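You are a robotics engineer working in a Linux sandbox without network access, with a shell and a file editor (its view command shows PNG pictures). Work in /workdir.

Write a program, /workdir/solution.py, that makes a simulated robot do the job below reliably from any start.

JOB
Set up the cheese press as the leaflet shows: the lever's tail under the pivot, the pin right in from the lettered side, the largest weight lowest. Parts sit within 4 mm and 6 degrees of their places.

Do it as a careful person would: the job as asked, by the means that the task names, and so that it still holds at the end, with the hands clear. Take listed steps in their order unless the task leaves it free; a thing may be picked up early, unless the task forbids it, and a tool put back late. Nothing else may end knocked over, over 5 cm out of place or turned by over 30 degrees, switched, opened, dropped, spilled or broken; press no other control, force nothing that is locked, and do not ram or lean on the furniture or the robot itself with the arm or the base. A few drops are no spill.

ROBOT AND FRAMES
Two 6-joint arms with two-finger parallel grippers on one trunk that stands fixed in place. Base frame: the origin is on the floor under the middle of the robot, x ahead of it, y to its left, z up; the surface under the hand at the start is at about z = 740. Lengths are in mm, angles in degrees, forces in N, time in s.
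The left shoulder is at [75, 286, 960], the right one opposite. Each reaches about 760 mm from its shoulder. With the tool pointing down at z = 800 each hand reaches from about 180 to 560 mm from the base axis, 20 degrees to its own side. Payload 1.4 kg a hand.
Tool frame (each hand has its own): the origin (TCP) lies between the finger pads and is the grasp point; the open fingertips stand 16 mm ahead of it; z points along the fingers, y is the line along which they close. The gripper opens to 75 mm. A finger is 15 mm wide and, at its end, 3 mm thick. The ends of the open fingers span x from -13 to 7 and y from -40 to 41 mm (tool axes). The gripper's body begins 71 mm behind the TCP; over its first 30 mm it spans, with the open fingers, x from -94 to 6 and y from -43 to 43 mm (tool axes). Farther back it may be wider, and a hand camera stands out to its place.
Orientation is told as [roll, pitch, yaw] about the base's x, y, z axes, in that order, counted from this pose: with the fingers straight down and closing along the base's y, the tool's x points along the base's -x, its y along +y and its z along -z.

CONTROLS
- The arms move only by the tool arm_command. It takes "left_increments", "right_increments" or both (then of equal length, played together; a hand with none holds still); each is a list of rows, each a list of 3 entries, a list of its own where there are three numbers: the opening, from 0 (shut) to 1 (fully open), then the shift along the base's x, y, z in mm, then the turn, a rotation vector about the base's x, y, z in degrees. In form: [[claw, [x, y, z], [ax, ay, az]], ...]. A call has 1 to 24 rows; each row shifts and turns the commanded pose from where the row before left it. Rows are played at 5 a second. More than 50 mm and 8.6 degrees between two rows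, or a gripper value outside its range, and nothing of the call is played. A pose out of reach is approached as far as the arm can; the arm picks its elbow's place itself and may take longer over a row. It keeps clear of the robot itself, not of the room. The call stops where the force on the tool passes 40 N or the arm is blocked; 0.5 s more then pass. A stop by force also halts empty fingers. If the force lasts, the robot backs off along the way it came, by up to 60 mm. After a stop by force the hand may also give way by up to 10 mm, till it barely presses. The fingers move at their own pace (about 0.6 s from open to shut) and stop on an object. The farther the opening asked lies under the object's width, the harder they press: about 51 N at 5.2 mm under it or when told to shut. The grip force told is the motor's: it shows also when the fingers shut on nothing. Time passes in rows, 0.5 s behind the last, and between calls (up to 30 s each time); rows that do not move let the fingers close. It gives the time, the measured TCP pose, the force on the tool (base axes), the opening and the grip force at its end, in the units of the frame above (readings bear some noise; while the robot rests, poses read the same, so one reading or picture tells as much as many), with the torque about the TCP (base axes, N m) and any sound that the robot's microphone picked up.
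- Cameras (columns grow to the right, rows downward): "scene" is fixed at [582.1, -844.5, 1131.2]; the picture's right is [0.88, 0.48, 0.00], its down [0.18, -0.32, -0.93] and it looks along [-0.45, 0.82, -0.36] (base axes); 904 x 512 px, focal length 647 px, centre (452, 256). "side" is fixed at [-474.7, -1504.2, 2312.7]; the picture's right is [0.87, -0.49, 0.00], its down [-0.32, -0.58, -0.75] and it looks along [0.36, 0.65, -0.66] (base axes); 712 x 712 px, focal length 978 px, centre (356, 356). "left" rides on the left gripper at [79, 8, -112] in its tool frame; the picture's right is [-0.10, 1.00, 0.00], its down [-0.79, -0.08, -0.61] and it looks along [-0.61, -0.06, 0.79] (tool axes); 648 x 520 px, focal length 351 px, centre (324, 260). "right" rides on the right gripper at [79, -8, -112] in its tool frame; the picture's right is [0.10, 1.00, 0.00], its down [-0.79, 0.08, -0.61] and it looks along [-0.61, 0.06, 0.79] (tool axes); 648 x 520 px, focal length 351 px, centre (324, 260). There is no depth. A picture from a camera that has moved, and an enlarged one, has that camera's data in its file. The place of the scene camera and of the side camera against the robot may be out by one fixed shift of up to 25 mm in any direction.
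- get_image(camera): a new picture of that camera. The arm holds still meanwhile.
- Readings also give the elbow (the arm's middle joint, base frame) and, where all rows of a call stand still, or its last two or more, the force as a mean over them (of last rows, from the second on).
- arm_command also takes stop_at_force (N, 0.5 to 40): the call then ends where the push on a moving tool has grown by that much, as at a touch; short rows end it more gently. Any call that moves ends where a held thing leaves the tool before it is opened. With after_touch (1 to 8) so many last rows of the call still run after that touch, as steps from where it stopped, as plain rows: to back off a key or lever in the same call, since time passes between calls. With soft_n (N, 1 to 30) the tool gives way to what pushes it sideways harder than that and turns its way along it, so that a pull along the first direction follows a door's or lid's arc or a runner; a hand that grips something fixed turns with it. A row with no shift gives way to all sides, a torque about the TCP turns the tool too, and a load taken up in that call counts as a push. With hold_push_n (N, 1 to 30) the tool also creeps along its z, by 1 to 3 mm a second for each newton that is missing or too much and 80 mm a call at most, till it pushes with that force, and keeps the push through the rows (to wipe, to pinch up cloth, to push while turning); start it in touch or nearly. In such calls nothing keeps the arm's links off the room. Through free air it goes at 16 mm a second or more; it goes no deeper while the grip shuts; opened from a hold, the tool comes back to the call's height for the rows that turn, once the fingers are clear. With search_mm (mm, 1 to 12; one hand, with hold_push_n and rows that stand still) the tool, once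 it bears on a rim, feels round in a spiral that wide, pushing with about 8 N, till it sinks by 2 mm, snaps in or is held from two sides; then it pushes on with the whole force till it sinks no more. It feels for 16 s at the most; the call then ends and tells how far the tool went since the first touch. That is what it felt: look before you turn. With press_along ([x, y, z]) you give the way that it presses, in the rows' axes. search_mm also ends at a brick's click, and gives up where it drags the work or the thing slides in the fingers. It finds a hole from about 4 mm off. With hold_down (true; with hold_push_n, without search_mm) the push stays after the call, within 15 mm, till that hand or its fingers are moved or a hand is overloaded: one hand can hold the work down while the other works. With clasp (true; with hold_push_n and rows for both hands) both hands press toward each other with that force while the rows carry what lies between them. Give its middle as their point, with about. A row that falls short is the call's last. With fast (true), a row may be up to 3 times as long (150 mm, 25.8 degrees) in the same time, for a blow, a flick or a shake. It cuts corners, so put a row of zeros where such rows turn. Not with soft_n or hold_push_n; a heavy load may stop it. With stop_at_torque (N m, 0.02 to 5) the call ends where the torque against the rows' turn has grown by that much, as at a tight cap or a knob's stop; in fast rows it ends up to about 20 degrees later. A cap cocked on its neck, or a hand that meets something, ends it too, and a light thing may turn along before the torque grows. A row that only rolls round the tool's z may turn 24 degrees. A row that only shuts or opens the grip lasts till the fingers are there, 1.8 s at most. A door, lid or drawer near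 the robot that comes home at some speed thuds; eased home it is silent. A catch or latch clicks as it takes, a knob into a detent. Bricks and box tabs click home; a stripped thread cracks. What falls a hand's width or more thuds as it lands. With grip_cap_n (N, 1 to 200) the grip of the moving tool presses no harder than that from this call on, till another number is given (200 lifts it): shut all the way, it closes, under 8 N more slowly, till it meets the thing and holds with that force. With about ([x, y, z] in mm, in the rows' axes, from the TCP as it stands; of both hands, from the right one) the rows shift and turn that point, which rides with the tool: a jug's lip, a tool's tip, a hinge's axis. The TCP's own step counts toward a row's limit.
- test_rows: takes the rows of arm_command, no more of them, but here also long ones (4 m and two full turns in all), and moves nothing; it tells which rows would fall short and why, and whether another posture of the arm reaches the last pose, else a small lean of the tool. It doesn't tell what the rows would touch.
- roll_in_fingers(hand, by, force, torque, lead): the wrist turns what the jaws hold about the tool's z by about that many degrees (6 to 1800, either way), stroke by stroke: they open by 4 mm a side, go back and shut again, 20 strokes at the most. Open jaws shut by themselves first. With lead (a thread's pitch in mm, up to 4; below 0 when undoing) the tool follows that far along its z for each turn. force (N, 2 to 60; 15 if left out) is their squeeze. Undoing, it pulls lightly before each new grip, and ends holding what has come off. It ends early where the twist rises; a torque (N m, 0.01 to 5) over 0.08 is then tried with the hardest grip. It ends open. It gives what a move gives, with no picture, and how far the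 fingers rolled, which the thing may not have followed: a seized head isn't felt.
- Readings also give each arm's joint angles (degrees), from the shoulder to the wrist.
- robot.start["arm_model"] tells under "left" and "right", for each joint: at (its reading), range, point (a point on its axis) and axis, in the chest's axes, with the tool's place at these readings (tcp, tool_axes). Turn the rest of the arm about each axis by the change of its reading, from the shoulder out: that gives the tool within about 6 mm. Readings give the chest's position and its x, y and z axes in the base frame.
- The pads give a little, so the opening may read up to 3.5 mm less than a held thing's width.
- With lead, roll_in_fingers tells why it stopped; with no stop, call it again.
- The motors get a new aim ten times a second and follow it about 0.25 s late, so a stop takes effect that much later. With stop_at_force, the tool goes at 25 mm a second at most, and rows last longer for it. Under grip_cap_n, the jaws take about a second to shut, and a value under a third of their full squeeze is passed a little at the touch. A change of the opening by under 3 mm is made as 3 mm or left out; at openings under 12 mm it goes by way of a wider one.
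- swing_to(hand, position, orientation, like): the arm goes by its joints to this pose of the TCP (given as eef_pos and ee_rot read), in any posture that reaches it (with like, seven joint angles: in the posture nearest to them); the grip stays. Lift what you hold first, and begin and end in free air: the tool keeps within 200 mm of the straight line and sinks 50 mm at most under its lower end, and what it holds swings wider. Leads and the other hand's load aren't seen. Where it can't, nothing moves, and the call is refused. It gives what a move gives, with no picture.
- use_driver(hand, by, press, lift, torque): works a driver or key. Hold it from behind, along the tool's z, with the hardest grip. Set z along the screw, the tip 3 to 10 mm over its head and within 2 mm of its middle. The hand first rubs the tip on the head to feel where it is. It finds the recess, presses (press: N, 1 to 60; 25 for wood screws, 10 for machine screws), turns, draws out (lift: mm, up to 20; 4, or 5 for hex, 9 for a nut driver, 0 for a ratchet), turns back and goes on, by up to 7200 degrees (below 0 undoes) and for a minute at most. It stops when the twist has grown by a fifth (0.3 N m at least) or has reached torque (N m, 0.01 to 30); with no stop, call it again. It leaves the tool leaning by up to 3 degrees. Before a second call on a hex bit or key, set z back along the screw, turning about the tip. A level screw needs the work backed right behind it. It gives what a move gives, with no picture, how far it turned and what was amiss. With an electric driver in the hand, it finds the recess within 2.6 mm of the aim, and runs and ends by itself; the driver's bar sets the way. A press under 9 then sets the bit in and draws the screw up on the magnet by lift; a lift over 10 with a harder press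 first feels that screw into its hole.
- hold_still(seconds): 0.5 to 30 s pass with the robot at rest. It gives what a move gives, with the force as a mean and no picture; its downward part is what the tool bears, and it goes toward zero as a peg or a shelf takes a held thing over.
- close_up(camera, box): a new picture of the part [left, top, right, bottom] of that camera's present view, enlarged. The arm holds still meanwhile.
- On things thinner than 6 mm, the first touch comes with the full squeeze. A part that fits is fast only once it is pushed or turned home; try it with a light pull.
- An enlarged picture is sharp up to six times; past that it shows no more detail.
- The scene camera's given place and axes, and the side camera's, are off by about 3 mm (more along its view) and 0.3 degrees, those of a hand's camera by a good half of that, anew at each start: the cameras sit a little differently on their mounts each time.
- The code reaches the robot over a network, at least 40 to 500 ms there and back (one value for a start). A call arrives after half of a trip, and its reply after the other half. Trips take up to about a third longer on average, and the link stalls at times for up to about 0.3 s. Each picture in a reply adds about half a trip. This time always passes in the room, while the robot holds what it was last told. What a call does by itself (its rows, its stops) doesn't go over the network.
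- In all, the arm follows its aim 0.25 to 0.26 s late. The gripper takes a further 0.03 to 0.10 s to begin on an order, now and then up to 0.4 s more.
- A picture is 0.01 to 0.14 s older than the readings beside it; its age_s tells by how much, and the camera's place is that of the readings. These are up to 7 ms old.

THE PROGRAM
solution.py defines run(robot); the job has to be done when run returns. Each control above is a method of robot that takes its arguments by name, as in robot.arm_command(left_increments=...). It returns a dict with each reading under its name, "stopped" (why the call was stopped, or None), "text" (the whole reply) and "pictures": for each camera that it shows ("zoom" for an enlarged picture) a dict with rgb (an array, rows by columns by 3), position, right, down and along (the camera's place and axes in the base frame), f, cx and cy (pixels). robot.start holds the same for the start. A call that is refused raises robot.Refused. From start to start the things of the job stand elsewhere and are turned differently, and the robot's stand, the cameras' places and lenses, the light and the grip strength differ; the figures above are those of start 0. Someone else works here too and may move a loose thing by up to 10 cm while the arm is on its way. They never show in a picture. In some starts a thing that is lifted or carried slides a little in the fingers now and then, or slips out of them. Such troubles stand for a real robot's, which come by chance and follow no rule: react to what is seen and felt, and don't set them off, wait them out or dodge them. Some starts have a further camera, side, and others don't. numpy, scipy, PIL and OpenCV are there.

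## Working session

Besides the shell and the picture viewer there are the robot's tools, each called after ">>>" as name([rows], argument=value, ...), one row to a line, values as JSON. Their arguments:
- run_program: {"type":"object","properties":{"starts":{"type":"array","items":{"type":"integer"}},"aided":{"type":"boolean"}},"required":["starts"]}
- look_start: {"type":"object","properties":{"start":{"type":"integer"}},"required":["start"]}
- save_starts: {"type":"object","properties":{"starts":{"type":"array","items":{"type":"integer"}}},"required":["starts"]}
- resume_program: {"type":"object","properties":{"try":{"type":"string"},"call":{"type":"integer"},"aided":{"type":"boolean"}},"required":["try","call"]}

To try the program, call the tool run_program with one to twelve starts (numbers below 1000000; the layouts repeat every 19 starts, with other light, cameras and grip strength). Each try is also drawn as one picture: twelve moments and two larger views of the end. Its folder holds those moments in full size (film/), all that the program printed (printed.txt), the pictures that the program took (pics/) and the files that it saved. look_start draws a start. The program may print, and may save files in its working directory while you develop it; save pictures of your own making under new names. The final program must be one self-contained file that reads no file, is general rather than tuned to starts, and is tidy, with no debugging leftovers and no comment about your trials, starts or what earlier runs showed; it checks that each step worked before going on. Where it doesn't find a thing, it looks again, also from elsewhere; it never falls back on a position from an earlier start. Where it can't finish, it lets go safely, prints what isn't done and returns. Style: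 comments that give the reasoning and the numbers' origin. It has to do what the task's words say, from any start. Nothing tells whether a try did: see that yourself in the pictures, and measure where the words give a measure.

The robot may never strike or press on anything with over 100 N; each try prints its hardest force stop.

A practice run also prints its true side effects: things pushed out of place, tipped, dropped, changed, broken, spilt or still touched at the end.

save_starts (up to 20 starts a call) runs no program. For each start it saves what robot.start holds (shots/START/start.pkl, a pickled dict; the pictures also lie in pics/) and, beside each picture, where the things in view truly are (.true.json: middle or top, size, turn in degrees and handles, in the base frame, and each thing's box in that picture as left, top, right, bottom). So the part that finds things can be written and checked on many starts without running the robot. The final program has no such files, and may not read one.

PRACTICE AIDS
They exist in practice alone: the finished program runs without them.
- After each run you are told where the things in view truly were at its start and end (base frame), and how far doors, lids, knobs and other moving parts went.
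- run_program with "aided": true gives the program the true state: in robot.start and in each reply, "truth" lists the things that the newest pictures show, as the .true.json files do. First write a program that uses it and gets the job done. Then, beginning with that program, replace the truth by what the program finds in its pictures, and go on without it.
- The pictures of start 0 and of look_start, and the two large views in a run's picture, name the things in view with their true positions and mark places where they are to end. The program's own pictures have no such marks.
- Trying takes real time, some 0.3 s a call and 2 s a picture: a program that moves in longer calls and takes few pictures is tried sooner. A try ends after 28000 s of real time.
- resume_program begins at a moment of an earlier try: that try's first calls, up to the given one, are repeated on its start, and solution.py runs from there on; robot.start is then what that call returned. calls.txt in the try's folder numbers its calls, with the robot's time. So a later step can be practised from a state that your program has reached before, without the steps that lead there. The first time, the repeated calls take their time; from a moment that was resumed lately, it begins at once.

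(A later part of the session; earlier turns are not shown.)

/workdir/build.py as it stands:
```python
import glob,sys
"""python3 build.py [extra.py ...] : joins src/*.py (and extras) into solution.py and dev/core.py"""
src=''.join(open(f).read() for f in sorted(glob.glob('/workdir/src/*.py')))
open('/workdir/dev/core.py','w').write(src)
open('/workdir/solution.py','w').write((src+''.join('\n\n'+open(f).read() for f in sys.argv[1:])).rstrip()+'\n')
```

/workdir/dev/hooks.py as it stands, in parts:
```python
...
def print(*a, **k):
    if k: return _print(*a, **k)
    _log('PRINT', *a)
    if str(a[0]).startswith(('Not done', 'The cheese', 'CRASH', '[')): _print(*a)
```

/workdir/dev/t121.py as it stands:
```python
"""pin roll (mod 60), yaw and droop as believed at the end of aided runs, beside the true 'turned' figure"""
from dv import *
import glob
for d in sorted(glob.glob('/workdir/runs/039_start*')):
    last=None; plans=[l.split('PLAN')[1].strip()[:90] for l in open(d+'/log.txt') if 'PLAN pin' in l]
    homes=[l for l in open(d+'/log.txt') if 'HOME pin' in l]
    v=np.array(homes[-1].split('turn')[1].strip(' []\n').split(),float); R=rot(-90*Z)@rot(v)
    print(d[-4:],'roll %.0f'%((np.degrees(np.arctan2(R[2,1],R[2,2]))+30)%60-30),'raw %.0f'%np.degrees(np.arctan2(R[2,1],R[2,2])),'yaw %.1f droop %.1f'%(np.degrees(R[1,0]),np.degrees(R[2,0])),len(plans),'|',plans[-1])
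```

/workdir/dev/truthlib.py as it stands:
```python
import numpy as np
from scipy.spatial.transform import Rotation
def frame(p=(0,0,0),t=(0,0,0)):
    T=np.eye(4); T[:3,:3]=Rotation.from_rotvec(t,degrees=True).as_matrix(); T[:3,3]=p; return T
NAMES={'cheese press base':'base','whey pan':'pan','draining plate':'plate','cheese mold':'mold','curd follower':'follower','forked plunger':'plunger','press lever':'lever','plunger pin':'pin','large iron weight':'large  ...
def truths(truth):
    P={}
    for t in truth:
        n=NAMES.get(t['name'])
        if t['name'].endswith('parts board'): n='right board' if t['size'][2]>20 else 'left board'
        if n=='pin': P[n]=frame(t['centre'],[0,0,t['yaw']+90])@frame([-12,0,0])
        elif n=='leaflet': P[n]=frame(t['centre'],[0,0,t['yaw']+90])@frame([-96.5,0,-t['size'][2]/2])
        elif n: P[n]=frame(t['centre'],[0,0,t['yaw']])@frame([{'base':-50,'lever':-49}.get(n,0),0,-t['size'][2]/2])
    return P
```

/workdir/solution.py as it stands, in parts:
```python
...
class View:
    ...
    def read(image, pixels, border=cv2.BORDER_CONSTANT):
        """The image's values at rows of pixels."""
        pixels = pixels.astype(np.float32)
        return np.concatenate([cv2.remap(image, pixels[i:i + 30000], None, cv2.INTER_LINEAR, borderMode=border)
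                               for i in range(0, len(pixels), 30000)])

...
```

View /workdir/runs/040_start4010/film.png

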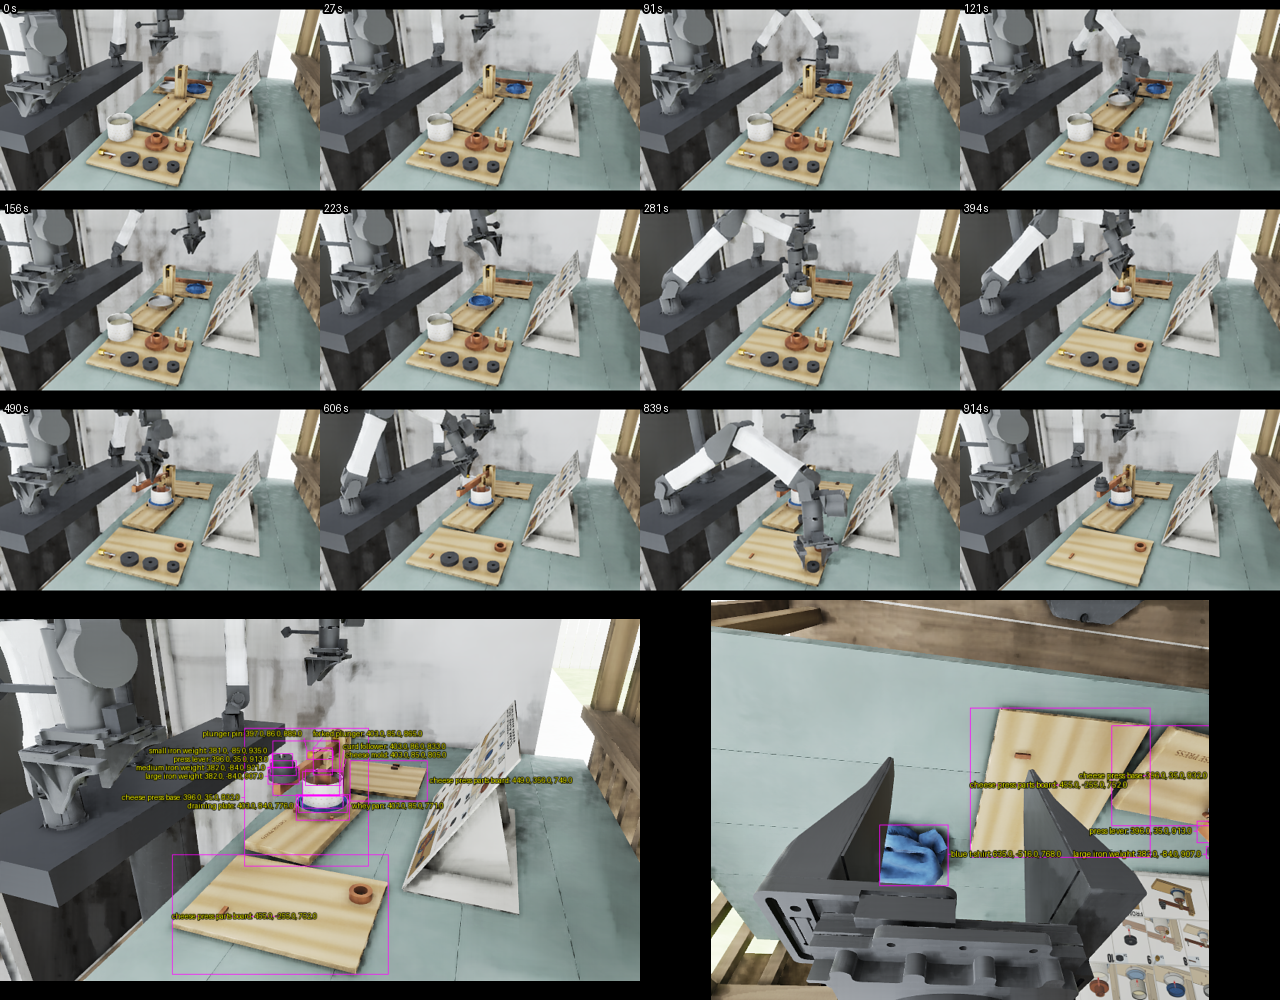

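```bash
cd /workdir/runs/040_start4010; awk '$2>95 && $2<185' calls.txt | tr '\n' ';'; echo; ls pics | grep png | sed -n 14,48p | tr '\n' ' '; python3 - <<'EOF'
import cv2,numpy as np
ims=[cv2.imread(f'film/{n}') for n in ('02_91s.png','03_121s.png','04_156s.png','05_223s.png')]
h,w=ims[0].shape[:2]; print(h,w)
cv2.imwrite('/workdir/m.png',np.hstack([cv2.resize(i[int(.15*h):int(.85*h),int(.3*w):int(.75*w)],None,fx=1.2,fy=1.2) for i in ims]))
EOF
```

```text
33 95.5 s arm_command;34 97.1 s arm_command;35 101.0 s arm_command;36 101.1 s get_image;37 106.1 s arm_command;38 109.5 s arm_command;39 114.7 s arm_command;40 114.8 s get_image;41 118.3 s arm_command;42 118.4 s get_image;43 120.8 s arm_command;44 120.9 s get_image;45 123.1 s arm_command;46 123.2 s get_image;47 125.5 s arm_command;48 125.7 s get_image;49 126.4 s close_up;50 128.7 s arm_command;51 128.8 s get_image;52 131.1 s arm_command;53 131.2 s get_image;54 133.5 s arm_command;55 133.6 s get_image;56 135.9 s arm_command;57 139.7 s arm_command;58 139.8 s get_image;59 140.6 s close_up;60 145.1 s arm_command;61 148.7 s arm_command;62 152.3 s arm_command;63 155.9 s arm_command;64 158.5 s arm_command;65 158.7 s get_image;66 162.1 s arm_command;67 162.2 s get_image;68 165.2 s arm_command;69 165.2 s get_image;70 167.1 s arm_command;71 167.3 s get_image;72 169.2 s arm_command;73 170.8 s arm_command;74 174.6 s arm_command;75 174.7 s get_image;76 178.5 s arm_command;77 182.1 s arm_command;
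034_left.png 036_left.png 039_left.png 041_left.png 046_left.png 052_left.png 054_left.png 057_left.png 059_left.png 061_left.png 062_zoom.png 065_left.png 067_left.png 069_left.png 073_left.png 074_zoom.png 082_left.png 084_left.png 087_left.png 089_left.png 094_left.png 100_left.png 102_left.png 105_left.png 107_left.png 108_zoom.png 110_left.png 112_left.png 115_left.png 117_left.png 120_left.png 121_zoom.png 129_right.png 131_right.png 133_right.png 400 640
```

View /workdir/m.png

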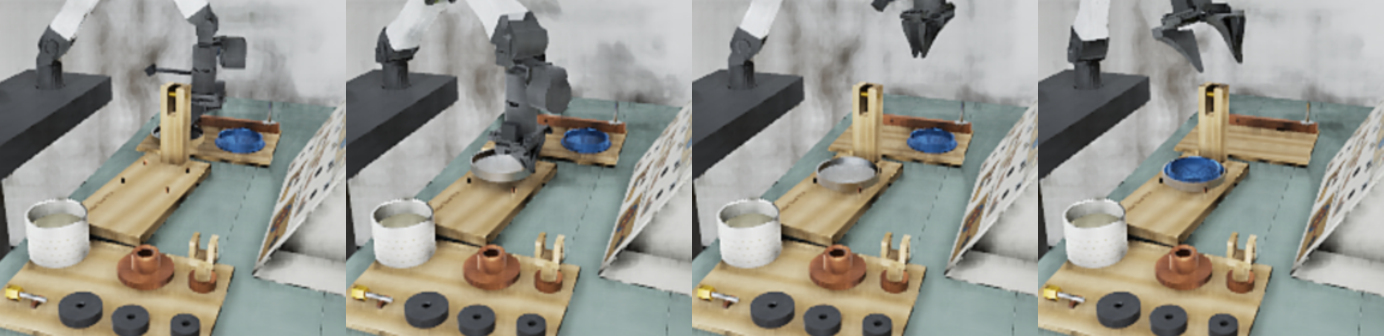

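```bash
cd /workdir/runs/040_start4010; python3 - <<'EOF'
import cv2,numpy as np,glob
fs=sorted(glob.glob('film/*.png')); out=[]
for f in fs:
    i=cv2.imread(f); c=cv2.resize(i[60:320,200:480],None,fx=1.1,fy=1.1); cv2.putText(c,f[5:-4],(3,16),0,.6,(0,0,255),2); out.append(c)
cv2.imwrite('/workdir/m.png',np.vstack([np.hstack(out[:6]),np.hstack(out[6:])]))
EOF
sed -n 1,32p calls.txt | tr '\n' ';'
```

```text
1 4.0 s arm_command;2 7.0 s arm_command;3 7.2 s get_image;4 10.2 s arm_command;5 13.5 s arm_command;6 13.6 s get_image;7 16.6 s arm_command;8 16.7 s get_image;9 19.5 s arm_command;10 19.6 s get_image;11 23.3 s arm_command;12 27.1 s arm_command;13 29.9 s arm_command;14 30.1 s get_image;15 33.1 s arm_command;16 36.4 s arm_command;17 36.5 s get_image;18 39.5 s arm_command;19 39.6 s get_image;20 42.4 s arm_command;21 42.5 s get_image;22 46.1 s arm_command;23 50.0 s arm_command;24 50.2 s get_image;25 83.6 s arm_command;26 83.8 s get_image;27 87.3 s arm_command;28 87.5 s get_image;29 90.7 s arm_command;30 90.8 s get_image;31 93.1 s arm_command;32 93.2 s get_image;
```

View /workdir/m.png

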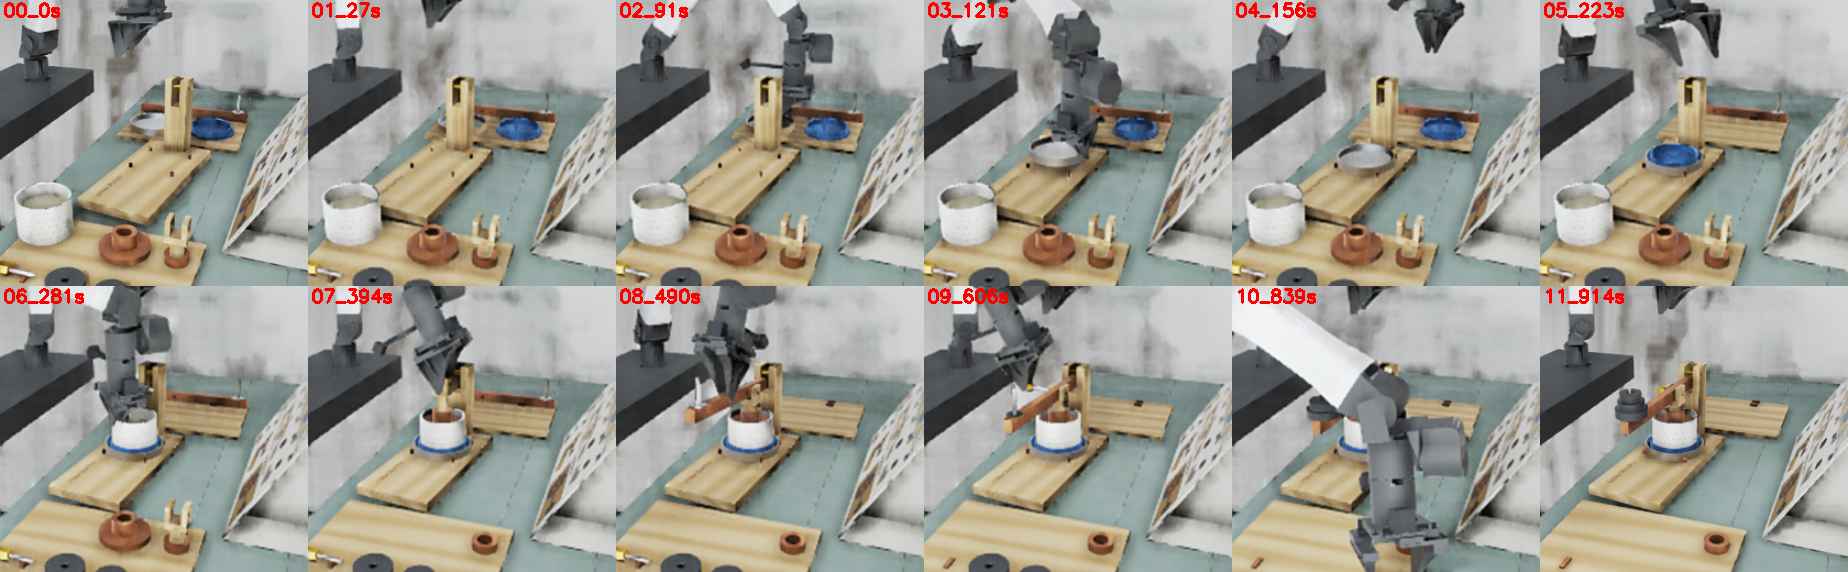

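```bash
cd /workdir; rm -rf src_bak17; cp -r src src_bak17; python3 build.py dev/hooks.py; python3 -c "import ast;ast.parse(open('solution.py').read());print('ok')"
```

```text
ok
```

>>> run_program(starts=[3063,3082,3101,3120,2019,3083,3079,3071,3091,3075,3074,3069], aided=true)

```text
start 3063: the program ran to its end; ended at 1587 s after 801 calls; force stops 0; side effects: none; picture: runs/041_start3063/film.png
truly, at the start (base frame, mm): cheese press base middle [438.0, -52.0, 832.0], turned 176.0 degrees; whey pan middle [340.0, 240.0, 759.0], turned -56.0 degrees; draining plate middle [519.0, 223.0, 760.0], turned -99.0 degrees; cheese mold middle [385.0, -268.0, 784.0], turned 88.0 degrees; curd follower middle [487.0, -248.0, 768.0], turned -90.0 degrees; forked plunger middle [572.0, -248.0, 788.0], turned -90.0 degrees; press lever middle [457.0, 349.0, 787.0], turned -9.0 degrees; plunger pin middle [359.0, -359.0, 759.0], turned -90.0 degrees; large iron weight middle [437.0, -359.0, 757.0], turned -90.0 degrees; medium iron weight middle [507.0, -360.0, 757.0], turned -90.0 degrees; small iron weight middle [567.0, -360.0, 757.0], turned -90.0 degrees; cheese press parts board middle [444.0, 265.0, 749.0], turned -99.0 degrees; cheese press parts board middle [457.0, -298.0, 752.0], turned -90.0 degrees
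truly, at the end (base frame, mm): cheese press base middle [438.0, -52.0, 832.0], turned 176.0 degrees; whey pan middle [489.0, -55.0, 771.0], turned -73.0 degrees; draining plate middle [490.0, -55.0, 776.0], turned -77.0 degrees; cheese mold middle [490.0, -55.0, 805.0], turned 105.0 degrees; curd follower middle [489.0, -55.0, 833.0], turned 156.0 degrees; forked plunger middle [488.0, -55.0, 865.0], turned -4.0 degrees; press lever middle [438.0, -52.0, 913.0], turned 176.0 degrees; plunger pin middle [489.0, -50.0, 889.0], turned 175.0 degrees; large iron weight middle [317.0, -44.0, 907.0], turned -94.0 degrees; medium iron weight middle [317.0, -43.0, 921.0], turned -110.0 degrees; small iron weight middle [317.0, -43.0, 935.0], turned -34.0 degrees; cheese press parts board middle [457.0, -298.0, 752.0], turned -90.0 degrees; cheese press parts board middle [444.0, 265.0, 749.0], turned -99.0 degrees
The cheese press is set up.

start 3082: the program ran to its end; ended at 1301 s after 558 calls; force stops 0; side effects: none; picture: runs/041_start3082/film.png
truly, at the start (base frame, mm): cheese press base middle [438.0, -52.0, 832.0], turned 176.0 degrees; whey pan middle [340.0, 240.0, 759.0], turned -56.0 degrees; draining plate middle [519.0, 223.0, 760.0], turned -99.0 degrees; cheese mold middle [385.0, -268.0, 784.0], turned 88.0 degrees; curd follower middle [487.0, -248.0, 768.0], turned -90.0 degrees; forked plunger middle [572.0, -248.0, 788.0], turned -90.0 degrees; press lever middle [457.0, 349.0, 787.0], turned -9.0 degrees; plunger pin middle [359.0, -359.0, 759.0], turned -90.0 degrees; large iron weight middle [437.0, -359.0, 757.0], turned -90.0 degrees; medium iron weight middle [507.0, -360.0, 757.0], turned -90.0 degrees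; small iron weight middle [567.0, -360.0, 757.0], turned -90.0 degrees; cheese press parts board middle [444.0, 265.0, 749.0], turned -99.0 degrees; cheese press parts board middle [457.0, -298.0, 752.0], turned -90.0 degrees
truly, at the end (base frame, mm): cheese press base middle [438.0, -52.0, 832.0], turned 176.0 degrees; whey pan middle [488.0, -54.0, 771.0], turned -77.0 degrees; draining plate middle [489.0, -55.0, 776.0], turned -105.0 degrees; cheese mold middle [489.0, -54.0, 805.0], turned -130.0 degrees; curd follower middle [489.0, -55.0, 833.0], turned 47.0 degrees; forked plunger middle [489.0, -55.0, 865.0], turned -3.0 degrees; press lever middle [438.0, -51.0, 913.0], turned 176.0 degrees; plunger pin middle [488.0, -49.0, 889.0], turned 177.0 degrees; large iron weight middle [316.0, -43.0, 907.0], turned -108.0 degrees; medium iron weight middle [317.0, -44.0, 921.0], turned -65.0 degrees; small iron weight middle [317.0, -43.0, 935.0], turned 71.0 degrees; cheese press parts board middle [457.0, -298.0, 752.0], turned -90.0 degrees; cheese press parts board middle [444.0, 265.0, 749.0], turned -99.0 degrees
The cheese press is set up.

start 3101: the program ran to its end; ended at 1744 s after 745 calls; force stops 0; side effects: none; picture: runs/041_start3101/film.png
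truly, at the start (base frame, mm): cheese press base middle [438.0, -51.0, 832.0], turned 176.0 degrees; whey pan middle [340.0, 240.0, 759.0], turned -56.0 degrees; draining plate middle [519.0, 223.0, 760.0], turned -99.0 degrees; cheese mold middle [386.0, -268.0, 784.0], turned 88.0 degrees; curd follower middle [488.0, -247.0, 768.0], turned -90.0 degrees; forked plunger middle [573.0, -248.0, 788.0], turned -90.0 degrees; press lever middle [456.0, 349.0, 787.0], turned -9.0 degrees; plunger pin middle [359.0, -359.0, 759.0], turned -90.0 degrees; large iron weight middle [437.0, -359.0, 757.0], turned -90.0 degrees; medium iron weight middle [507.0, -359.0, 757.0], turned -90.0 degrees; small iron weight middle [567.0, -360.0, 757.0], turned -90.0 degrees; cheese press parts board middle [444.0, 265.0, 749.0], turned -99.0 degrees; cheese press parts board middle [457.0, -297.0, 752.0], turned -90.0 degrees
truly, at the end (base frame, mm): cheese press base middle [438.0, -51.0, 832.0], turned 176.0 degrees; whey pan middle [488.0, -54.0, 771.0], turned -61.0 degrees; draining plate middle [488.0, -54.0, 776.0], turned -68.0 degrees; cheese mold middle [489.0, -54.0, 805.0], turned -136.0 degrees; curd follower middle [488.0, -54.0, 833.0], turned 47.0 degrees; forked plunger middle [488.0, -54.0, 865.0], turned -3.0 degrees; press lever middle [438.0, -51.0, 913.0], turned 176.0 degrees; plunger pin middle [487.0, -48.0, 889.0], turned 175.0 degrees; large iron weight middle [316.0, -44.0, 907.0], turned -153.0 degrees; medium iron weight middle [317.0, -44.0, 921.0], turned 26.0 degrees; small iron weight middle [317.0, -44.0, 935.0], turned -24.0 degrees; cheese press parts board middle [457.0, -297.0, 752.0], turned -90.0 degrees; cheese press parts board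 middle [444.0, 265.0, 749.0], turned -99.0 degrees
The cheese press is set up.

start 3120: the program ran to its end; ended at 1364 s after 693 calls; force stops 0; side effects: none; picture: runs/041_start3120/film.png
truly, at the start (base frame, mm): cheese press base middle [438.0, -52.0, 832.0], turned 176.0 degrees; whey pan middle [340.0, 240.0, 759.0], turned -56.0 degrees; draining plate middle [519.0, 223.0, 760.0], turned -99.0 degrees; cheese mold middle [385.0, -268.0, 784.0], turned 88.0 degrees; curd follower middle [487.0, -248.0, 768.0], turned -90.0 degrees; forked plunger middle [572.0, -248.0, 788.0], turned -90.0 degrees; press lever middle [457.0, 349.0, 787.0], turned -9.0 degrees; plunger pin middle [359.0, -359.0, 759.0], turned -90.0 degrees; large iron weight middle [437.0, -359.0, 757.0], turned -90.0 degrees; medium iron weight middle [507.0, -360.0, 757.0], turned -90.0 degrees; small iron weight middle [567.0, -360.0, 757.0], turned -90.0 degrees; cheese press parts board middle [457.0, -298.0, 752.0], turned -90.0 degrees; cheese press parts board middle [444.0, 265.0, 749.0], turned -99.0 degrees
truly, at the end (base frame, mm): cheese press base middle [438.0, -52.0, 832.0], turned 176.0 degrees; whey pan middle [487.0, -54.0, 771.0], turned -69.0 degrees; draining plate middle [488.0, -55.0, 776.0], turned -133.0 degrees; cheese mold middle [489.0, -56.0, 805.0], turned -135.0 degrees; curd follower middle [488.0, -55.0, 833.0], turned 44.0 degrees; forked plunger middle [488.0, -54.0, 865.0], turned -4.0 degrees; press lever middle [437.0, -51.0, 913.0], turned 176.0 degrees; plunger pin middle [488.0, -48.0, 889.0], turned 173.0 degrees; large iron weight middle [317.0, -43.0, 907.0], turned -154.0 degrees; medium iron weight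 middle [317.0, -44.0, 921.0], turned -66.0 degrees; small iron weight middle [317.0, -43.0, 935.0], turned -36.0 degrees; cheese press parts board middle [457.0, -298.0, 752.0], turned -90.0 degrees; cheese press parts board middle [444.0, 265.0, 749.0], turned -99.0 degrees
The cheese press is set up.

start 2019: the program ran to its end; ended at 1191 s after 695 calls; force stops 0; side effects: none; picture: runs/041_start2019/film.png
truly, at the start (base frame, mm): cheese press base middle [446.0, 39.0, 832.0], turned -1.0 degrees; whey pan middle [371.0, 383.0, 759.0], turned -93.0 degrees; draining plate middle [504.0, 275.0, 757.0], turned 174.0 degrees; cheese mold middle [325.0, -166.0, 784.0], turned -12.0 degrees; curd follower middle [485.0, -155.0, 768.0], turned -90.0 degrees; forked plunger middle [570.0, -155.0, 788.0], turned -90.0 degrees; press lever middle [452.0, 494.0, 787.0], turned -3.0 degrees; plunger pin middle [357.0, -267.0, 759.0], turned -90.0 degrees; large iron weight middle [435.0, -267.0, 757.0], turned -90.0 degrees; medium iron weight middle [505.0, -267.0, 757.0], turned -90.0 degrees; small iron weight middle [584.0, -277.0, 757.0], turned -49.0 degrees; cheese press parts board middle [455.0, -205.0, 752.0], turned -90.0 degrees; cheese press parts board middle [448.0, 409.0, 749.0], turned -93.0 degrees; blue t-shirt middle [635.0, -466.0, 768.0], its own corners (two of the hem, then the upper outer ends) [[572.0, -448.0, 742.0], [601.0, -535.0, 742.0], [631.0, -562.0, 741.0], [591.0, -384.0, 741.0]], the middle of its top edge [735.0, -487.0, 742.0], 20% lying open
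truly, at the end (base frame, mm): cheese press base middle [446.0, 39.0, 832.0], turned -1.0 degrees; whey pan middle [396.0, 39.0, 771.0], turned -94.0 degrees; draining plate middle [396.0, 38.0, 776.0], turned -34.0 degrees; cheese mold middle [396.0, 38.0, 805.0], turned -56.0 degrees; curd follower middle [395.0, 39.0, 833.0], turned -81.0 degrees; forked plunger middle [396.0, 38.0, 865.0], turned 0.0 degrees; press lever middle [446.0, 38.0, 913.0], turned -1.0 degrees; plunger pin middle [396.0, 32.0, 889.0], turned -6.0 degrees; large iron weight middle [567.0, 37.0, 907.0], turned -140.0 degrees; medium iron weight middle [567.0, 37.0, 921.0], turned -118.0 degrees; small iron weight middle [567.0, 37.0, 935.0], turned -34.0 degrees; cheese press parts board middle [448.0, 409.0, 749.0], turned -93.0 degrees; cheese press parts board middle [455.0, -205.0, 752.0], turned -90.0 degrees; blue t-shirt middle [635.0, -466.0, 768.0], its own corners (two of the hem, then the upper outer ends) [[572.0, -448.0, 742.0], [601.0, -535.0, 742.0], [631.0, -562.0, 741.0], [591.0, -384.0, 741.0]], the middle of its top edge [735.0, -487.0, 742.0], 20% lying open
The cheese press is set up.

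start 3083: the program ran to its end; ended at 1029 s after 590 calls; force stops 0; side effects: none; picture: runs/041_start3083/film.png
truly, at the start (base frame, mm): cheese press base middle [446.0, 40.0, 832.0], turned -1.0 degrees; whey pan middle [371.0, 383.0, 759.0], turned -93.0 degrees; draining plate middle [504.0, 275.0, 757.0], turned 174.0 degrees; cheese mold middle [325.0, -166.0, 784.0], turned -12.0 degrees; curd follower middle [485.0, -155.0, 768.0], turned -90.0 degrees; forked plunger middle [570.0, -155.0, 788.0], turned -90.0 degrees; press lever middle [451.0, 494.0, 787.0], turned -3.0 degrees; plunger pin middle [357.0, -267.0, 759.0], turned -90.0 degrees; large iron weight middle [435.0, -267.0, 757.0], turned -90.0 degrees; medium iron weight middle [505.0, -267.0, 757.0], turned -90.0 degrees; small iron weight middle [584.0, -277.0, 757.0], turned -49.0 degrees; cheese press parts board middle [455.0, -205.0, 752.0], turned -90.0 degrees; cheese press parts board middle [448.0, 409.0, 749.0], turned -93.0 degrees; blue t-shirt middle [635.0, -466.0, 768.0], its own corners (two of the hem, then the upper outer ends) [[572.0, -448.0, 742.0], [601.0, -535.0, 742.0], [631.0, -562.0, 741.0], [591.0, -383.0, 741.0]], the middle of its top edge [735.0, -487.0, 742.0], 20% lying open
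truly, at the end (base frame, mm): cheese press base middle [446.0, 40.0, 832.0], turned -1.0 degrees; whey pan middle [397.0, 41.0, 771.0], turned -95.0 degrees; draining plate middle [395.0, 40.0, 776.0], turned 25.0 degrees; cheese mold middle [395.0, 41.0, 805.0], turned 40.0 degrees; curd follower middle [395.0, 41.0, 833.0], turned -75.0 degrees; forked plunger middle [395.0, 41.0, 865.0], turned -1.0 degrees; press lever middle [446.0, 40.0, 913.0], turned -1.0 degrees; plunger pin middle [396.0, 35.0, 889.0], turned -4.0 degrees; large iron weight middle [567.0, 39.0, 907.0], turned -105.0 degrees; medium iron weight middle [568.0, 38.0, 921.0], turned -150.0 degrees; small iron weight middle [567.0, 38.0, 935.0], turned -95.0 degrees; cheese press parts board middle [448.0, 409.0, 749.0], turned -93.0 degrees; cheese press parts board middle [455.0, -205.0, 752.0], turned -90.0 degrees; blue t-shirt middle [635.0, -466.0, 768.0], its own corners (two of the hem, then the upper outer ends) [[572.0, -448.0, 742.0], [601.0, -535.0, 742.0], [631.0, -562.0, 741.0], [591.0, -383.0, 741.0]], the middle of its top edge [735.0, -487.0, 742.0], 20% lying open
The cheese press is set up.

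start 3079: the program ran to its end; ended at 1561 s after 760 calls; force stops 0; side effects: none; picture: runs/041_start3079/film.png
truly, at the start (base frame, mm): cheese press base middle [448.0, 54.0, 832.0], turned -99.0 degrees; whey pan middle [374.0, 327.0, 759.0], turned -90.0 degrees; draining plate middle [519.0, 340.0, 760.0], turned -84.0 degrees; cheese mold middle [338.0, -193.0, 784.0], turned 87.0 degrees; curd follower middle [485.0, -205.0, 768.0], turned -90.0 degrees; forked plunger middle [570.0, -205.0, 788.0], turned -90.0 degrees; press lever middle [449.0, 441.0, 787.0], turned 0.0 degrees; plunger pin middle [357.0, -317.0, 759.0], turned -90.0 degrees; large iron weight middle [435.0, -317.0, 757.0], turned -90.0 degrees; medium iron weight middle [505.0, -317.0, 757.0], turned -90.0 degrees; small iron weight middle [574.0, -307.0, 757.0], turned -99.0 degrees; cheese press parts board middle [449.0, 356.0, 749.0], turned -90.0 degrees; cheese press parts board middle [455.0, -255.0, 752.0], turned -90.0 degrees; blue t-shirt middle [635.0, -516.0, 768.0], its own corners (two of the hem, then the upper outer ends) [[572.0, -498.0, 742.0], [601.0, -585.0, 742.0], [631.0, -612.0, 741.0], [591.0, -434.0, 741.0]], the middle of its top edge [735.0, -537.0, 742.0], 20% lying open; cheese press leaflet middle [732.0, 56.0, 873.0], turned -91.0 degrees
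truly, at the end (base frame, mm): cheese press base middle [448.0, 54.0, 832.0], turned -99.0 degrees; whey pan middle [455.0, 103.0, 771.0], turned -82.0 degrees; draining plate middle [455.0, 104.0, 776.0], turned 85.0 degrees; cheese mold middle [456.0, 105.0, 805.0], turned -143.0 degrees; curd follower middle [456.0, 104.0, 833.0], turned -21.0 degrees; forked plunger middle [455.0, 103.0, 865.0], turned -98.0 degrees; press lever middle [448.0, 54.0, 913.0], turned -99.0 degrees; plunger pin middle [448.0, 103.0, 889.0], turned -98.0 degrees; large iron weight middle [430.0, -65.0, 907.0], turned -66.0 degrees; medium iron weight middle [430.0, -65.0, 921.0], turned -69.0 degrees; small iron weight middle [430.0, -65.0, 935.0], turned -64.0 degrees; cheese press parts board middle [449.0, 356.0, 749.0], turned -90.0 degrees; cheese press parts board middle [455.0, -255.0, 752.0], turned -90.0 degrees; blue t-shirt middle [635.0, -516.0, 768.0], its own corners (two of the hem, then the upper outer ends) [[572.0, -498.0, 742.0], [601.0, -585.0, 742.0], [631.0, -612.0, 741.0], [591.0, -434.0, 741.0]], the middle of its top edge [735.0, -537.0, 742.0], 20% lying open
The cheese press is set up.

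start 3071: the program ran to its end; ended at 1256 s after 658 calls; force stops 0; side effects: none; picture: runs/041_start3071/film.png
truly, at the start (base frame, mm): cheese press base middle [528.0, 50.0, 832.0], turned -87.0 degrees; whey pan middle [416.0, 322.0, 759.0], turned -89.0 degrees; draining plate middle [571.0, 325.0, 760.0], turned -89.0 degrees; cheese mold middle [389.0, -215.0, 784.0], turned 19.0 degrees; curd follower middle [535.0, -205.0, 768.0], turned -90.0 degrees; forked plunger middle [628.0, -234.0, 788.0], turned -104.0 degrees; press lever middle [488.0, 438.0, 787.0], turned 1.0 degrees; plunger pin middle [407.0, -317.0, 759.0], turned -90.0 degrees; large iron weight middle [485.0, -317.0, 757.0], turned -90.0 degrees; medium iron weight middle [555.0, -317.0, 757.0], turned -90.0 degrees; small iron weight middle [615.0, -317.0, 757.0], turned -90.0 degrees; cheese press parts board middle [491.0, 353.0, 749.0], turned -89.0 degrees; cheese press parts board middle [505.0, -255.0, 752.0], turned -90.0 degrees
truly, at the end (base frame, mm): cheese press base middle [528.0, 50.0, 832.0], turned -87.0 degrees; whey pan middle [525.0, 100.0, 771.0], turned -72.0 degrees; draining plate middle [526.0, 100.0, 776.0], turned -69.0 degrees; cheese mold middle [526.0, 101.0, 805.0], turned 52.0 degrees; curd follower middle [526.0, 101.0, 833.0], turned -72.0 degrees; forked plunger middle [526.0, 100.0, 865.0], turned -86.0 degrees; press lever middle [528.0, 50.0, 913.0], turned -87.0 degrees; plunger pin middle [520.0, 99.0, 889.0], turned -86.0 degrees; large iron weight middle [535.0, -70.0, 907.0], turned -132.0 degrees; medium iron weight middle [534.0, -70.0, 921.0], turned -102.0 degrees; small iron weight middle [534.0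, -70.0, 935.0], turned -145.0 degrees; cheese press parts board middle [491.0, 353.0, 749.0], turned -89.0 degrees; cheese press parts board middle [505.0, -255.0, 752.0], turned -90.0 degrees
The cheese press is set up.

start 3091: the program ran to its end; ended at 1139 s after 625 calls; force stops 0; side effects: none; picture: runs/041_start3091/film.png
truly, at the start (base frame, mm): cheese press base middle [483.0, 60.0, 832.0], turned -92.0 degrees; whey pan middle [364.0, 305.0, 759.0], turned 88.0 degrees; draining plate middle [516.0, 323.0, 760.0], turned 176.0 degrees; cheese mold middle [369.0, -217.0, 784.0], turned -88.0 degrees; curd follower middle [488.0, -196.0, 768.0], turned 7.0 degrees; forked plunger middle [569.0, -203.0, 788.0], turned -88.0 degrees; press lever middle [446.0, 442.0, 787.0], turned 1.0 degrees; plunger pin middle [361.0, -324.0, 759.0], turned -88.0 degrees; large iron weight middle [439.0, -321.0, 757.0], turned -88.0 degrees; medium iron weight middle [509.0, -318.0, 757.0], turned -88.0 degrees; small iron weight middle [602.0, -259.0, 757.0], turned 46.0 degrees; cheese press parts board middle [448.0, 357.0, 749.0], turned -89.0 degrees; cheese press parts board middle [456.0, -258.0, 752.0], turned -88.0 degrees; blue t-shirt middle [635.0, -516.0, 768.0], its own corners (two of the hem, then the upper outer ends) [[572.0, -498.0, 742.0], [601.0, -585.0, 742.0], [631.0, -612.0, 741.0], [591.0, -433.0, 741.0]], the middle of its top edge [735.0, -537.0, 742.0], 20% lying open
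truly, at the end (base frame, mm): cheese press base middle [483.0, 60.0, 832.0], turned -92.0 degrees; whey pan middle [485.0, 110.0, 771.0], turned 117.0 degrees; draining plate middle [486.0, 111.0, 776.0], turned -172.0 degrees; cheese mold middle [487.0, 111.0, 805.0], turned -15.0 degrees; curd follower middle [486.0, 110.0, 834.0], turned 36.0 degrees; forked plunger middle [486.0, 110.0, 865.0], turned -92.0 degrees; press lever middle [484.0, 61.0, 913.0], turned -93.0 degrees; plunger pin middle [480.0, 109.0, 889.0], turned -92.0 degrees; large iron weight middle [479.0, -61.0, 907.0], turned -105.0 degrees; medium iron weight middle [478.0, -61.0, 921.0], turned -92.0 degrees; small iron weight middle [478.0, -61.0, 935.0], turned 44.0 degrees; cheese press parts board middle [448.0, 357.0, 749.0], turned -89.0 degrees; cheese press parts board middle [456.0, -258.0, 752.0], turned -88.0 degrees; blue t-shirt middle [635.0, -516.0, 768.0], its own corners (two of the hem, then the upper outer ends) [[572.0, -498.0, 742.0], [601.0, -585.0, 742.0], [631.0, -612.0, 741.0], [591.0, -433.0, 741.0]], the middle of its top edge [735.0, -537.0, 742.0], 20% lying open
The cheese press is set up.

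start 3075: the program ran to its end; ended at 963 s after 543 calls; force stops 0; side effects: none; picture: runs/041_start3075/film.png
truly, at the start (base frame, mm): cheese press base middle [428.0, -58.0, 832.0], turned -93.0 degrees; whey pan middle [370.0, 221.0, 759.0], turned -84.0 degrees; draining plate middle [524.0, 236.0, 760.0], turned -84.0 degrees; cheese mold middle [341.0, -303.0, 784.0], turned -142.0 degrees; curd follower middle [485.0, -305.0, 768.0], turned -90.0 degrees; forked plunger middle [601.0, -335.0, 788.0], turned -43.0 degrees; press lever middle [432.0, 343.0, 787.0], turned 6.0 degrees; plunger pin middle [357.0, -417.0, 759.0], turned -90.0 degrees; large iron weight middle [435.0, -417.0, 757.0], turned -90.0 degrees; medium iron weight middle [505.0, -417.0, 757.0], turned -90.0 degrees; small iron weight middle [598.0, -407.0, 757.0], turned 173.0 degrees; cheese press parts board middle [442.0, 258.0, 749.0], turned -84.0 degrees; cheese press parts board middle [455.0, -355.0, 752.0], turned -90.0 degrees
truly, at the end (base frame, mm): cheese press base middle [428.0, -58.0, 832.0], turned -93.0 degrees; whey pan middle [430.0, -8.0, 771.0], turned -46.0 degrees; draining plate middle [431.0, -8.0, 776.0], turned -52.0 degrees; cheese mold middle [431.0, -7.0, 805.0], turned -109.0 degrees; curd follower middle [432.0, -7.0, 833.0], turned 11.0 degrees; forked plunger middle [432.0, -8.0, 865.0], turned 87.0 degrees; press lever middle [430.0, -57.0, 913.0], turned -92.0 degrees; plunger pin middle [426.0, -8.0, 889.0], turned -92.0 degrees; large iron weight middle [425.0, -177.0, 907.0], turned -169.0 degrees; medium iron weight middle [425.0, -178.0, 921.0], turned -3.0 degrees; small iron weight middle [425.0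, -179.0, 935.0], turned 138.0 degrees; cheese press parts board middle [455.0, -355.0, 752.0], turned -90.0 degrees; cheese press parts board middle [442.0, 259.0, 749.0], turned -84.0 degrees
The cheese press is set up.

start 3074: the program ran to its end; ended at 1023 s after 598 calls; force stops 0; side effects: none; picture: runs/041_start3074/film.png
truly, at the start (base frame, mm): cheese press base middle [528.0, -115.0, 832.0], turned -90.0 degrees; whey pan middle [415.0, 179.0, 759.0], turned -88.0 degrees; draining plate middle [571.0, 160.0, 760.0], turned -19.0 degrees; cheese mold middle [420.0, -360.0, 784.0], turned -90.0 degrees; curd follower middle [535.0, -355.0, 768.0], turned -90.0 degrees; forked plunger middle [620.0, -355.0, 788.0], turned -90.0 degrees; press lever middle [486.0, 296.0, 787.0], turned 2.0 degrees; plunger pin middle [407.0, -467.0, 759.0], turned -90.0 degrees; large iron weight middle [485.0, -467.0, 757.0], turned -90.0 degrees; medium iron weight middle [555.0, -467.0, 757.0], turned -90.0 degrees; small iron weight middle [615.0, -425.0, 757.0], turned 165.0 degrees; cheese press parts board middle [489.0, 211.0, 749.0], turned -88.0 degrees; cheese press parts board middle [505.0, -405.0, 752.0], turned -90.0 degrees
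truly, at the end (base frame, mm): cheese press base middle [528.0, -115.0, 832.0], turned -90.0 degrees; whey pan middle [527.0, -65.0, 771.0], turned -109.0 degrees; draining plate middle [528.0, -65.0, 776.0], turned -4.0 degrees; cheese mold middle [529.0, -65.0, 805.0], turned -57.0 degrees; curd follower middle [529.0, -64.0, 833.0], turned -90.0 degrees; forked plunger middle [529.0, -65.0, 865.0], turned -89.0 degrees; press lever middle [529.0, -115.0, 913.0], turned -89.0 degrees; plunger pin middle [523.0, -66.0, 889.0], turned -90.0 degrees; large iron weight middle [530.0, -236.0, 907.0], turned 16.0 degrees; medium iron weight middle [530.0, -236.0, 921.0], turned -149.0 degrees; small iron weight middle [529.0, -236.0, 935.0], turned 165.0 degrees; cheese press parts board middle [505.0, -405.0, 752.0], turned -90.0 degrees; cheese press parts board middle [489.0, 211.0, 749.0], turned -88.0 degrees
The cheese press is set up.

start 3069: the program ran to its end; ended at 1073 s after 511 calls; force stops 0; side effects: none; picture: runs/041_start3069/film.png
truly, at the start (base frame, mm): cheese press base middle [437.0, 97.0, 832.0], turned 5.0 degrees; whey pan middle [362.0, 285.0, 759.0], turned -90.0 degrees; draining plate middle [518.0, 327.0, 760.0], turned -85.0 degrees; cheese mold middle [333.0, -193.0, 784.0], turned -60.0 degrees; curd follower middle [485.0, -205.0, 768.0], turned -90.0 degrees; forked plunger middle [570.0, -205.0, 788.0], turned -90.0 degrees; press lever middle [428.0, 435.0, 787.0], turned 5.0 degrees; plunger pin middle [357.0, -317.0, 759.0], turned -90.0 degrees; large iron weight middle [435.0, -317.0, 757.0], turned -90.0 degrees; medium iron weight middle [505.0, -317.0, 757.0], turned -90.0 degrees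; small iron weight middle [595.0, -269.0, 757.0], turned 168.0 degrees; cheese press parts board middle [455.0, -255.0, 752.0], turned -90.0 degrees; cheese press parts board middle [436.0, 351.0, 749.0], turned -85.0 degrees; blue t-shirt middle [635.0, -516.0, 768.0], its own corners (two of the hem, then the upper outer ends) [[572.0, -498.0, 742.0], [601.0, -585.0, 742.0], [631.0, -612.0, 741.0], [591.0, -434.0, 741.0]], the middle of its top edge [735.0, -537.0, 742.0], 20% lying open
truly, at the end (base frame, mm): cheese press base middle [437.0, 97.0, 832.0], turned 5.0 degrees; whey pan middle [389.0, 92.0, 771.0], turned -89.0 degrees; draining plate middle [389.0, 93.0, 776.0], turned 22.0 degrees; cheese mold middle [388.0, 94.0, 805.0], turned -25.0 degrees; curd follower middle [388.0, 93.0, 833.0], turned -53.0 degrees; forked plunger middle [388.0, 93.0, 865.0], turned 6.0 degrees; press lever middle [438.0, 98.0, 913.0], turned 6.0 degrees; plunger pin middle [390.0, 88.0, 889.0], turned 5.0 degrees; large iron weight middle [557.0, 110.0, 907.0], turned -129.0 degrees; medium iron weight middle [558.0, 110.0, 921.0], turned -113.0 degrees; small iron weight middle [559.0, 110.0, 935.0], turned 139.0 degrees; cheese press parts board middle [436.0, 351.0, 749.0], turned -85.0 degrees; cheese press parts board middle [455.0, -255.0, 752.0], turned -90.0 degrees; blue t-shirt middle [635.0, -516.0, 768.0], its own corners (two of the hem, then the upper outer ends) [[572.0, -498.0, 742.0], [601.0, -585.0, 742.0], [631.0, -612.0, 741.0], [591.0, -434.0, 741.0]], the middle of its top edge [735.0, -537.0, 742.0], 20% lying open
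The cheese press is set up.
```

```bash
cd /workdir; cp final_v15.py solution.py; for d in runs/041_start*; do s=${d#*start}; echo "== $s (L$((s%19))): retreats $(grep -c retreat $d/log.txt) pushes $(grep -c '== push' $d/log.txt) stops $(grep -c STOP $d/log.txt)"; grep "PRINT\|PLAN pin\|CRASH" $d/log.txt | cut -c1-130; done; cd dev; sed -i 's/039_start/041_start/' t121.py; OMP_NUM_THREADS=1 python3 t121.py
```

```text
== 2019 (L5): retreats 4 pushes 3 stops 2
1195 308.0 c147 PRINT follower: the right arm stopped short (stopped in row 7 (right hand): the held thing left the tool; the comm
1881 607.9 c335 PLAN pin right cost 1.3 home pad [-15.   0.   3.] lean 22
1915 636.0 c347 PLAN pin right cost 1.2 home pad [-14.7   0.1   2.6] lean 22
3174 1110.6 c646 PRINT small weight: the right arm stopped short (stopped in row 9 (right hand): the held thing left the tool; the
3308 1190.8 c695 PRINT The cheese press is set up.
== 3063 (L4): retreats 6 pushes 4 stops 0
2214 635.2 c306 PRINT lever: the lever has slid in the fingers
3356 1070.1 c561 PLAN pin right cost 10.7 down [340.3 128.6 749. ] pad [-11.    0.    1.5] lean -15
3427 1120.7 c571 PLAN pin right cost 10.4 down [340.2 128.6 749. ] pad [-11.4   0.    0.3] lean -15
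3501 1177.9 c588 PLAN pin left cost 3.3 home pad [-13.    0.    1.7] lean -22
3538 1220.7 c606 PLAN pin left cost 3.2 home pad [-10.5  -0.1   0.5] lean -23
4142 1586.3 c801 PRINT The cheese press is set up.
== 3069 (L10): retreats 0 pushes 0 stops 0
1989 644.1 c300 PLAN pin right cost 1.5 home pad [-15.   0.   3.] lean 22
2027 676.2 c312 PLAN pin right cost 0.3 home pad [-16.2   0.1   2. ] lean 23
2886 1072.1 c511 PRINT The cheese press is set up.
== 3071 (L12): retreats 2 pushes 2 stops 0
 734  90.4 c29 PRINT pan: the pan is not where it was
2196 764.2 c406 PLAN pin right cost 8.1 down [ 390.1 -194.6  759. ] pad [-11.    0.    0.8] lean -0
2266 814.0 c418 PLAN pin right cost 8.1 down [ 390.3 -194.6  759. ] pad [-10.5  -0.    0.7] lean -0
2354 856.8 c441 PLAN pin left cost 0.9 home pad [-13.    0.    3.5] lean 30
2397 893.2 c455 PLAN pin left cost 3.1 home pad [-11.4  -0.1   1.9] lean 30
3220 1255.8 c658 PRINT The cheese press is set up.
== 3074 (L15): retreats 2 pushes 0 stops 0
1992 659.8 c379 PLAN pin right cost 1.0 home pad [-15.    0.    3.5] lean 30
2041 688.6 c393 PLAN pin right cost 0.0 home pad [-14.7   0.    2.2] lean 30
2911 1022.7 c598 PRINT The cheese press is set up.
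== 3075 (L16): retreats 0 pushes 0 stops 0
2129 582.8 c324 PLAN pin right cost 1.4 home pad [-15.   0.   3.] lean 22
2172 615.3 c339 PLAN pin right cost 3.2 home pad [-13.    0.    3.7] lean 23
2610 787.9 c439 PRINT medium weight: the medium weight is not where it was
3062 962.8 c543 PRINT The cheese press is set up.
== 3079 (L1): retreats 4 pushes 3 stops 0
1594 615.9 c294 PRINT lever: the lever has slid in the fingers
2656 1061.4 c528 PLAN pin right cost 8.1 down [ 347.7 -197.7  759. ] pad [-11.    0.    0.8] lean -0
2739 1109.5 c540 PLAN pin right cost 8.1 down [ 347.8 -197.7  759. ] pad [-11.3   0.1  -0.3] lean -0
2813 1147.4 c553 PLAN pin left cost 1.0 home pad [-15.    0.    3.5] lean 30
2866 1189.9 c569 PLAN pin left cost 0.0 home pad [-15.3  -0.1   1.9] lean 30
3578 1560.7 c760 PRINT The cheese press is set up.
== 3082 (L4): retreats 0 pushes 0 stops 0
2109 736.9 c324 PLAN pin right cost 10.8 down [339.1 127.6 749. ] pad [-11.    0.    1.5] lean -15
2235 792.1 c335 PLAN pin right cost 10.7 down [338.9 127.6 749. ] pad [-11.1   0.1   0.8] lean -15
2316 851.8 c352 PLAN pin left cost 3.4 home pad [-13.    0.    1.7] lean -22
2360 894.1 c367 PLAN pin left cost 3.1 home pad [-13.4   0.    1. ] lean -22
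3220 1300.3 c558 PRINT The cheese press is set up.
== 3083 (L5): retreats 2 pushes 0 stops 0
1647 556.4 c286 PLAN pin right cost 1.3 home pad [-15.   0.   3.] lean 22
1683 585.7 c298 PLAN pin right cost 1.2 home pad [-15.    0.1   2.1] lean 22
2898 1028.2 c590 PRINT The cheese press is set up.
== 3091 (L13): retreats 2 pushes 2 stops 0
1983 598.1 c338 PLAN pin right cost 8.1 down [ 345.9 -204.1  759. ] pad [-11.    0.    0.8] lean -0
2086 649.4 c353 PLAN pin right cost 8.1 down [ 345.9 -204.   759. ] pad [-10.2   0.1   0.1] lean 0
2147 681.6 c366 PLAN pin left cost 1.0 home pad [-15.    0.    3.5] lean 30
2201 721.3 c383 PLAN pin left cost 1.2 home pad [-12.   -0.    2.3] lean 30
3150 1138.8 c625 PRINT The cheese press is set up.
== 3101 (L4): retreats 2 pushes 2 stops 1
1024 179.1 c70 PRINT plate: the plate is not where it was
1945 670.1 c305 PRINT lever: the left arm stopped short (stopped in row 8 (left hand): the held thing left the tool; the commanded
3112 1087.1 c456 PLAN pin right cost 10.6 down [341.2 127.3 749. ] pad [-11.    0.    1.5] lean -15
3186 1141.4 c467 PLAN pin right cost 10.4 down [341.1 127.4 749. ] pad [-12.1   0.1   1.4] lean -15
3266 1201.2 c484 PLAN pin left cost 2.8 home pad [-13.    0.    1.7] lean -22
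3301 1241.5 c499 PLAN pin left cost 2.7 home pad [-12.4   0.1   2.2] lean -23
4149 1743.2 c745 PRINT The cheese press is set up.
== 3120 (L4): retreats 3 pushes 4 stops 0
2485 811.0 c431 PLAN pin right cost 10.6 down [340.1 126.9 749. ] pad [-11.    0.    1.5] lean -15
2581 862.8 c442 PLAN pin right cost 10.8 down [339.9 126.9 749. ] pad [-12.1   0.    1.2] lean -16
2671 917.4 c459 PLAN pin left cost 3.0 home pad [-11.    0.    1.7] lean -25
2721 958.9 c477 PLAN pin left cost 2.4 home pad [-12.4  -0.    0.9] lean -25
3512 1363.2 c693 PRINT The cheese press is set up.
2019 roll 0 raw 0 yaw -0.7 droop 1.9 2 | pin right cost 1.2 home pad [-14.7   0.1   2.6] lean 22
3063 roll 0 raw 0 yaw 0.3 droop 2.4 4 | pin left cost 3.2 home pad [-10.5  -0.1   0.5] lean -23
3069 roll 0 raw 0 yaw -0.1 droop 2.5 2 | pin right cost 0.3 home pad [-16.2   0.1   2. ] lean 23
3071 roll 0 raw 0 yaw 0.5 droop 3.1 4 | pin left cost 3.1 home pad [-11.4  -0.1   1.9] lean 30
3074 roll 1 raw 1 yaw 0.9 droop 2.9 2 | pin right cost 0.0 home pad [-14.7   0.    2.2] lean 30
3075 roll 1 raw 1 yaw -0.5 droop 2.7 2 | pin right cost 3.2 home pad [-13.    0.    3.7] lean 23
3079 roll 0 raw 0 yaw 0.1 droop 3.2 4 | pin left cost 0.0 home pad [-15.3  -0.1   1.9] lean 30
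3082 roll 0 raw 0 yaw 0.6 droop 2.5 4 | pin left cost 3.1 home pad [-13.4   0.    1. ] lean -22
3083 roll 0 raw 0 yaw -0.5 droop 2.2 2 | pin right cost 1.2 home pad [-15.    0.1   2.1] lean 22
3091 roll 0 raw 0 yaw 2.8 droop 3.4 4 | pin left cost 1.2 home pad [-12.   -0.    2.3] lean 30
3101 roll 0 raw 0 yaw 1.7 droop 2.5 4 | pin left cost 2.7 home pad [-12.4   0.1   2.2] lean -23
3120 roll 0 raw 0 yaw 0.6 droop 2.6 4 | pin left cost 2.4 home pad [-12.4  -0.    0.9] lean -25
```

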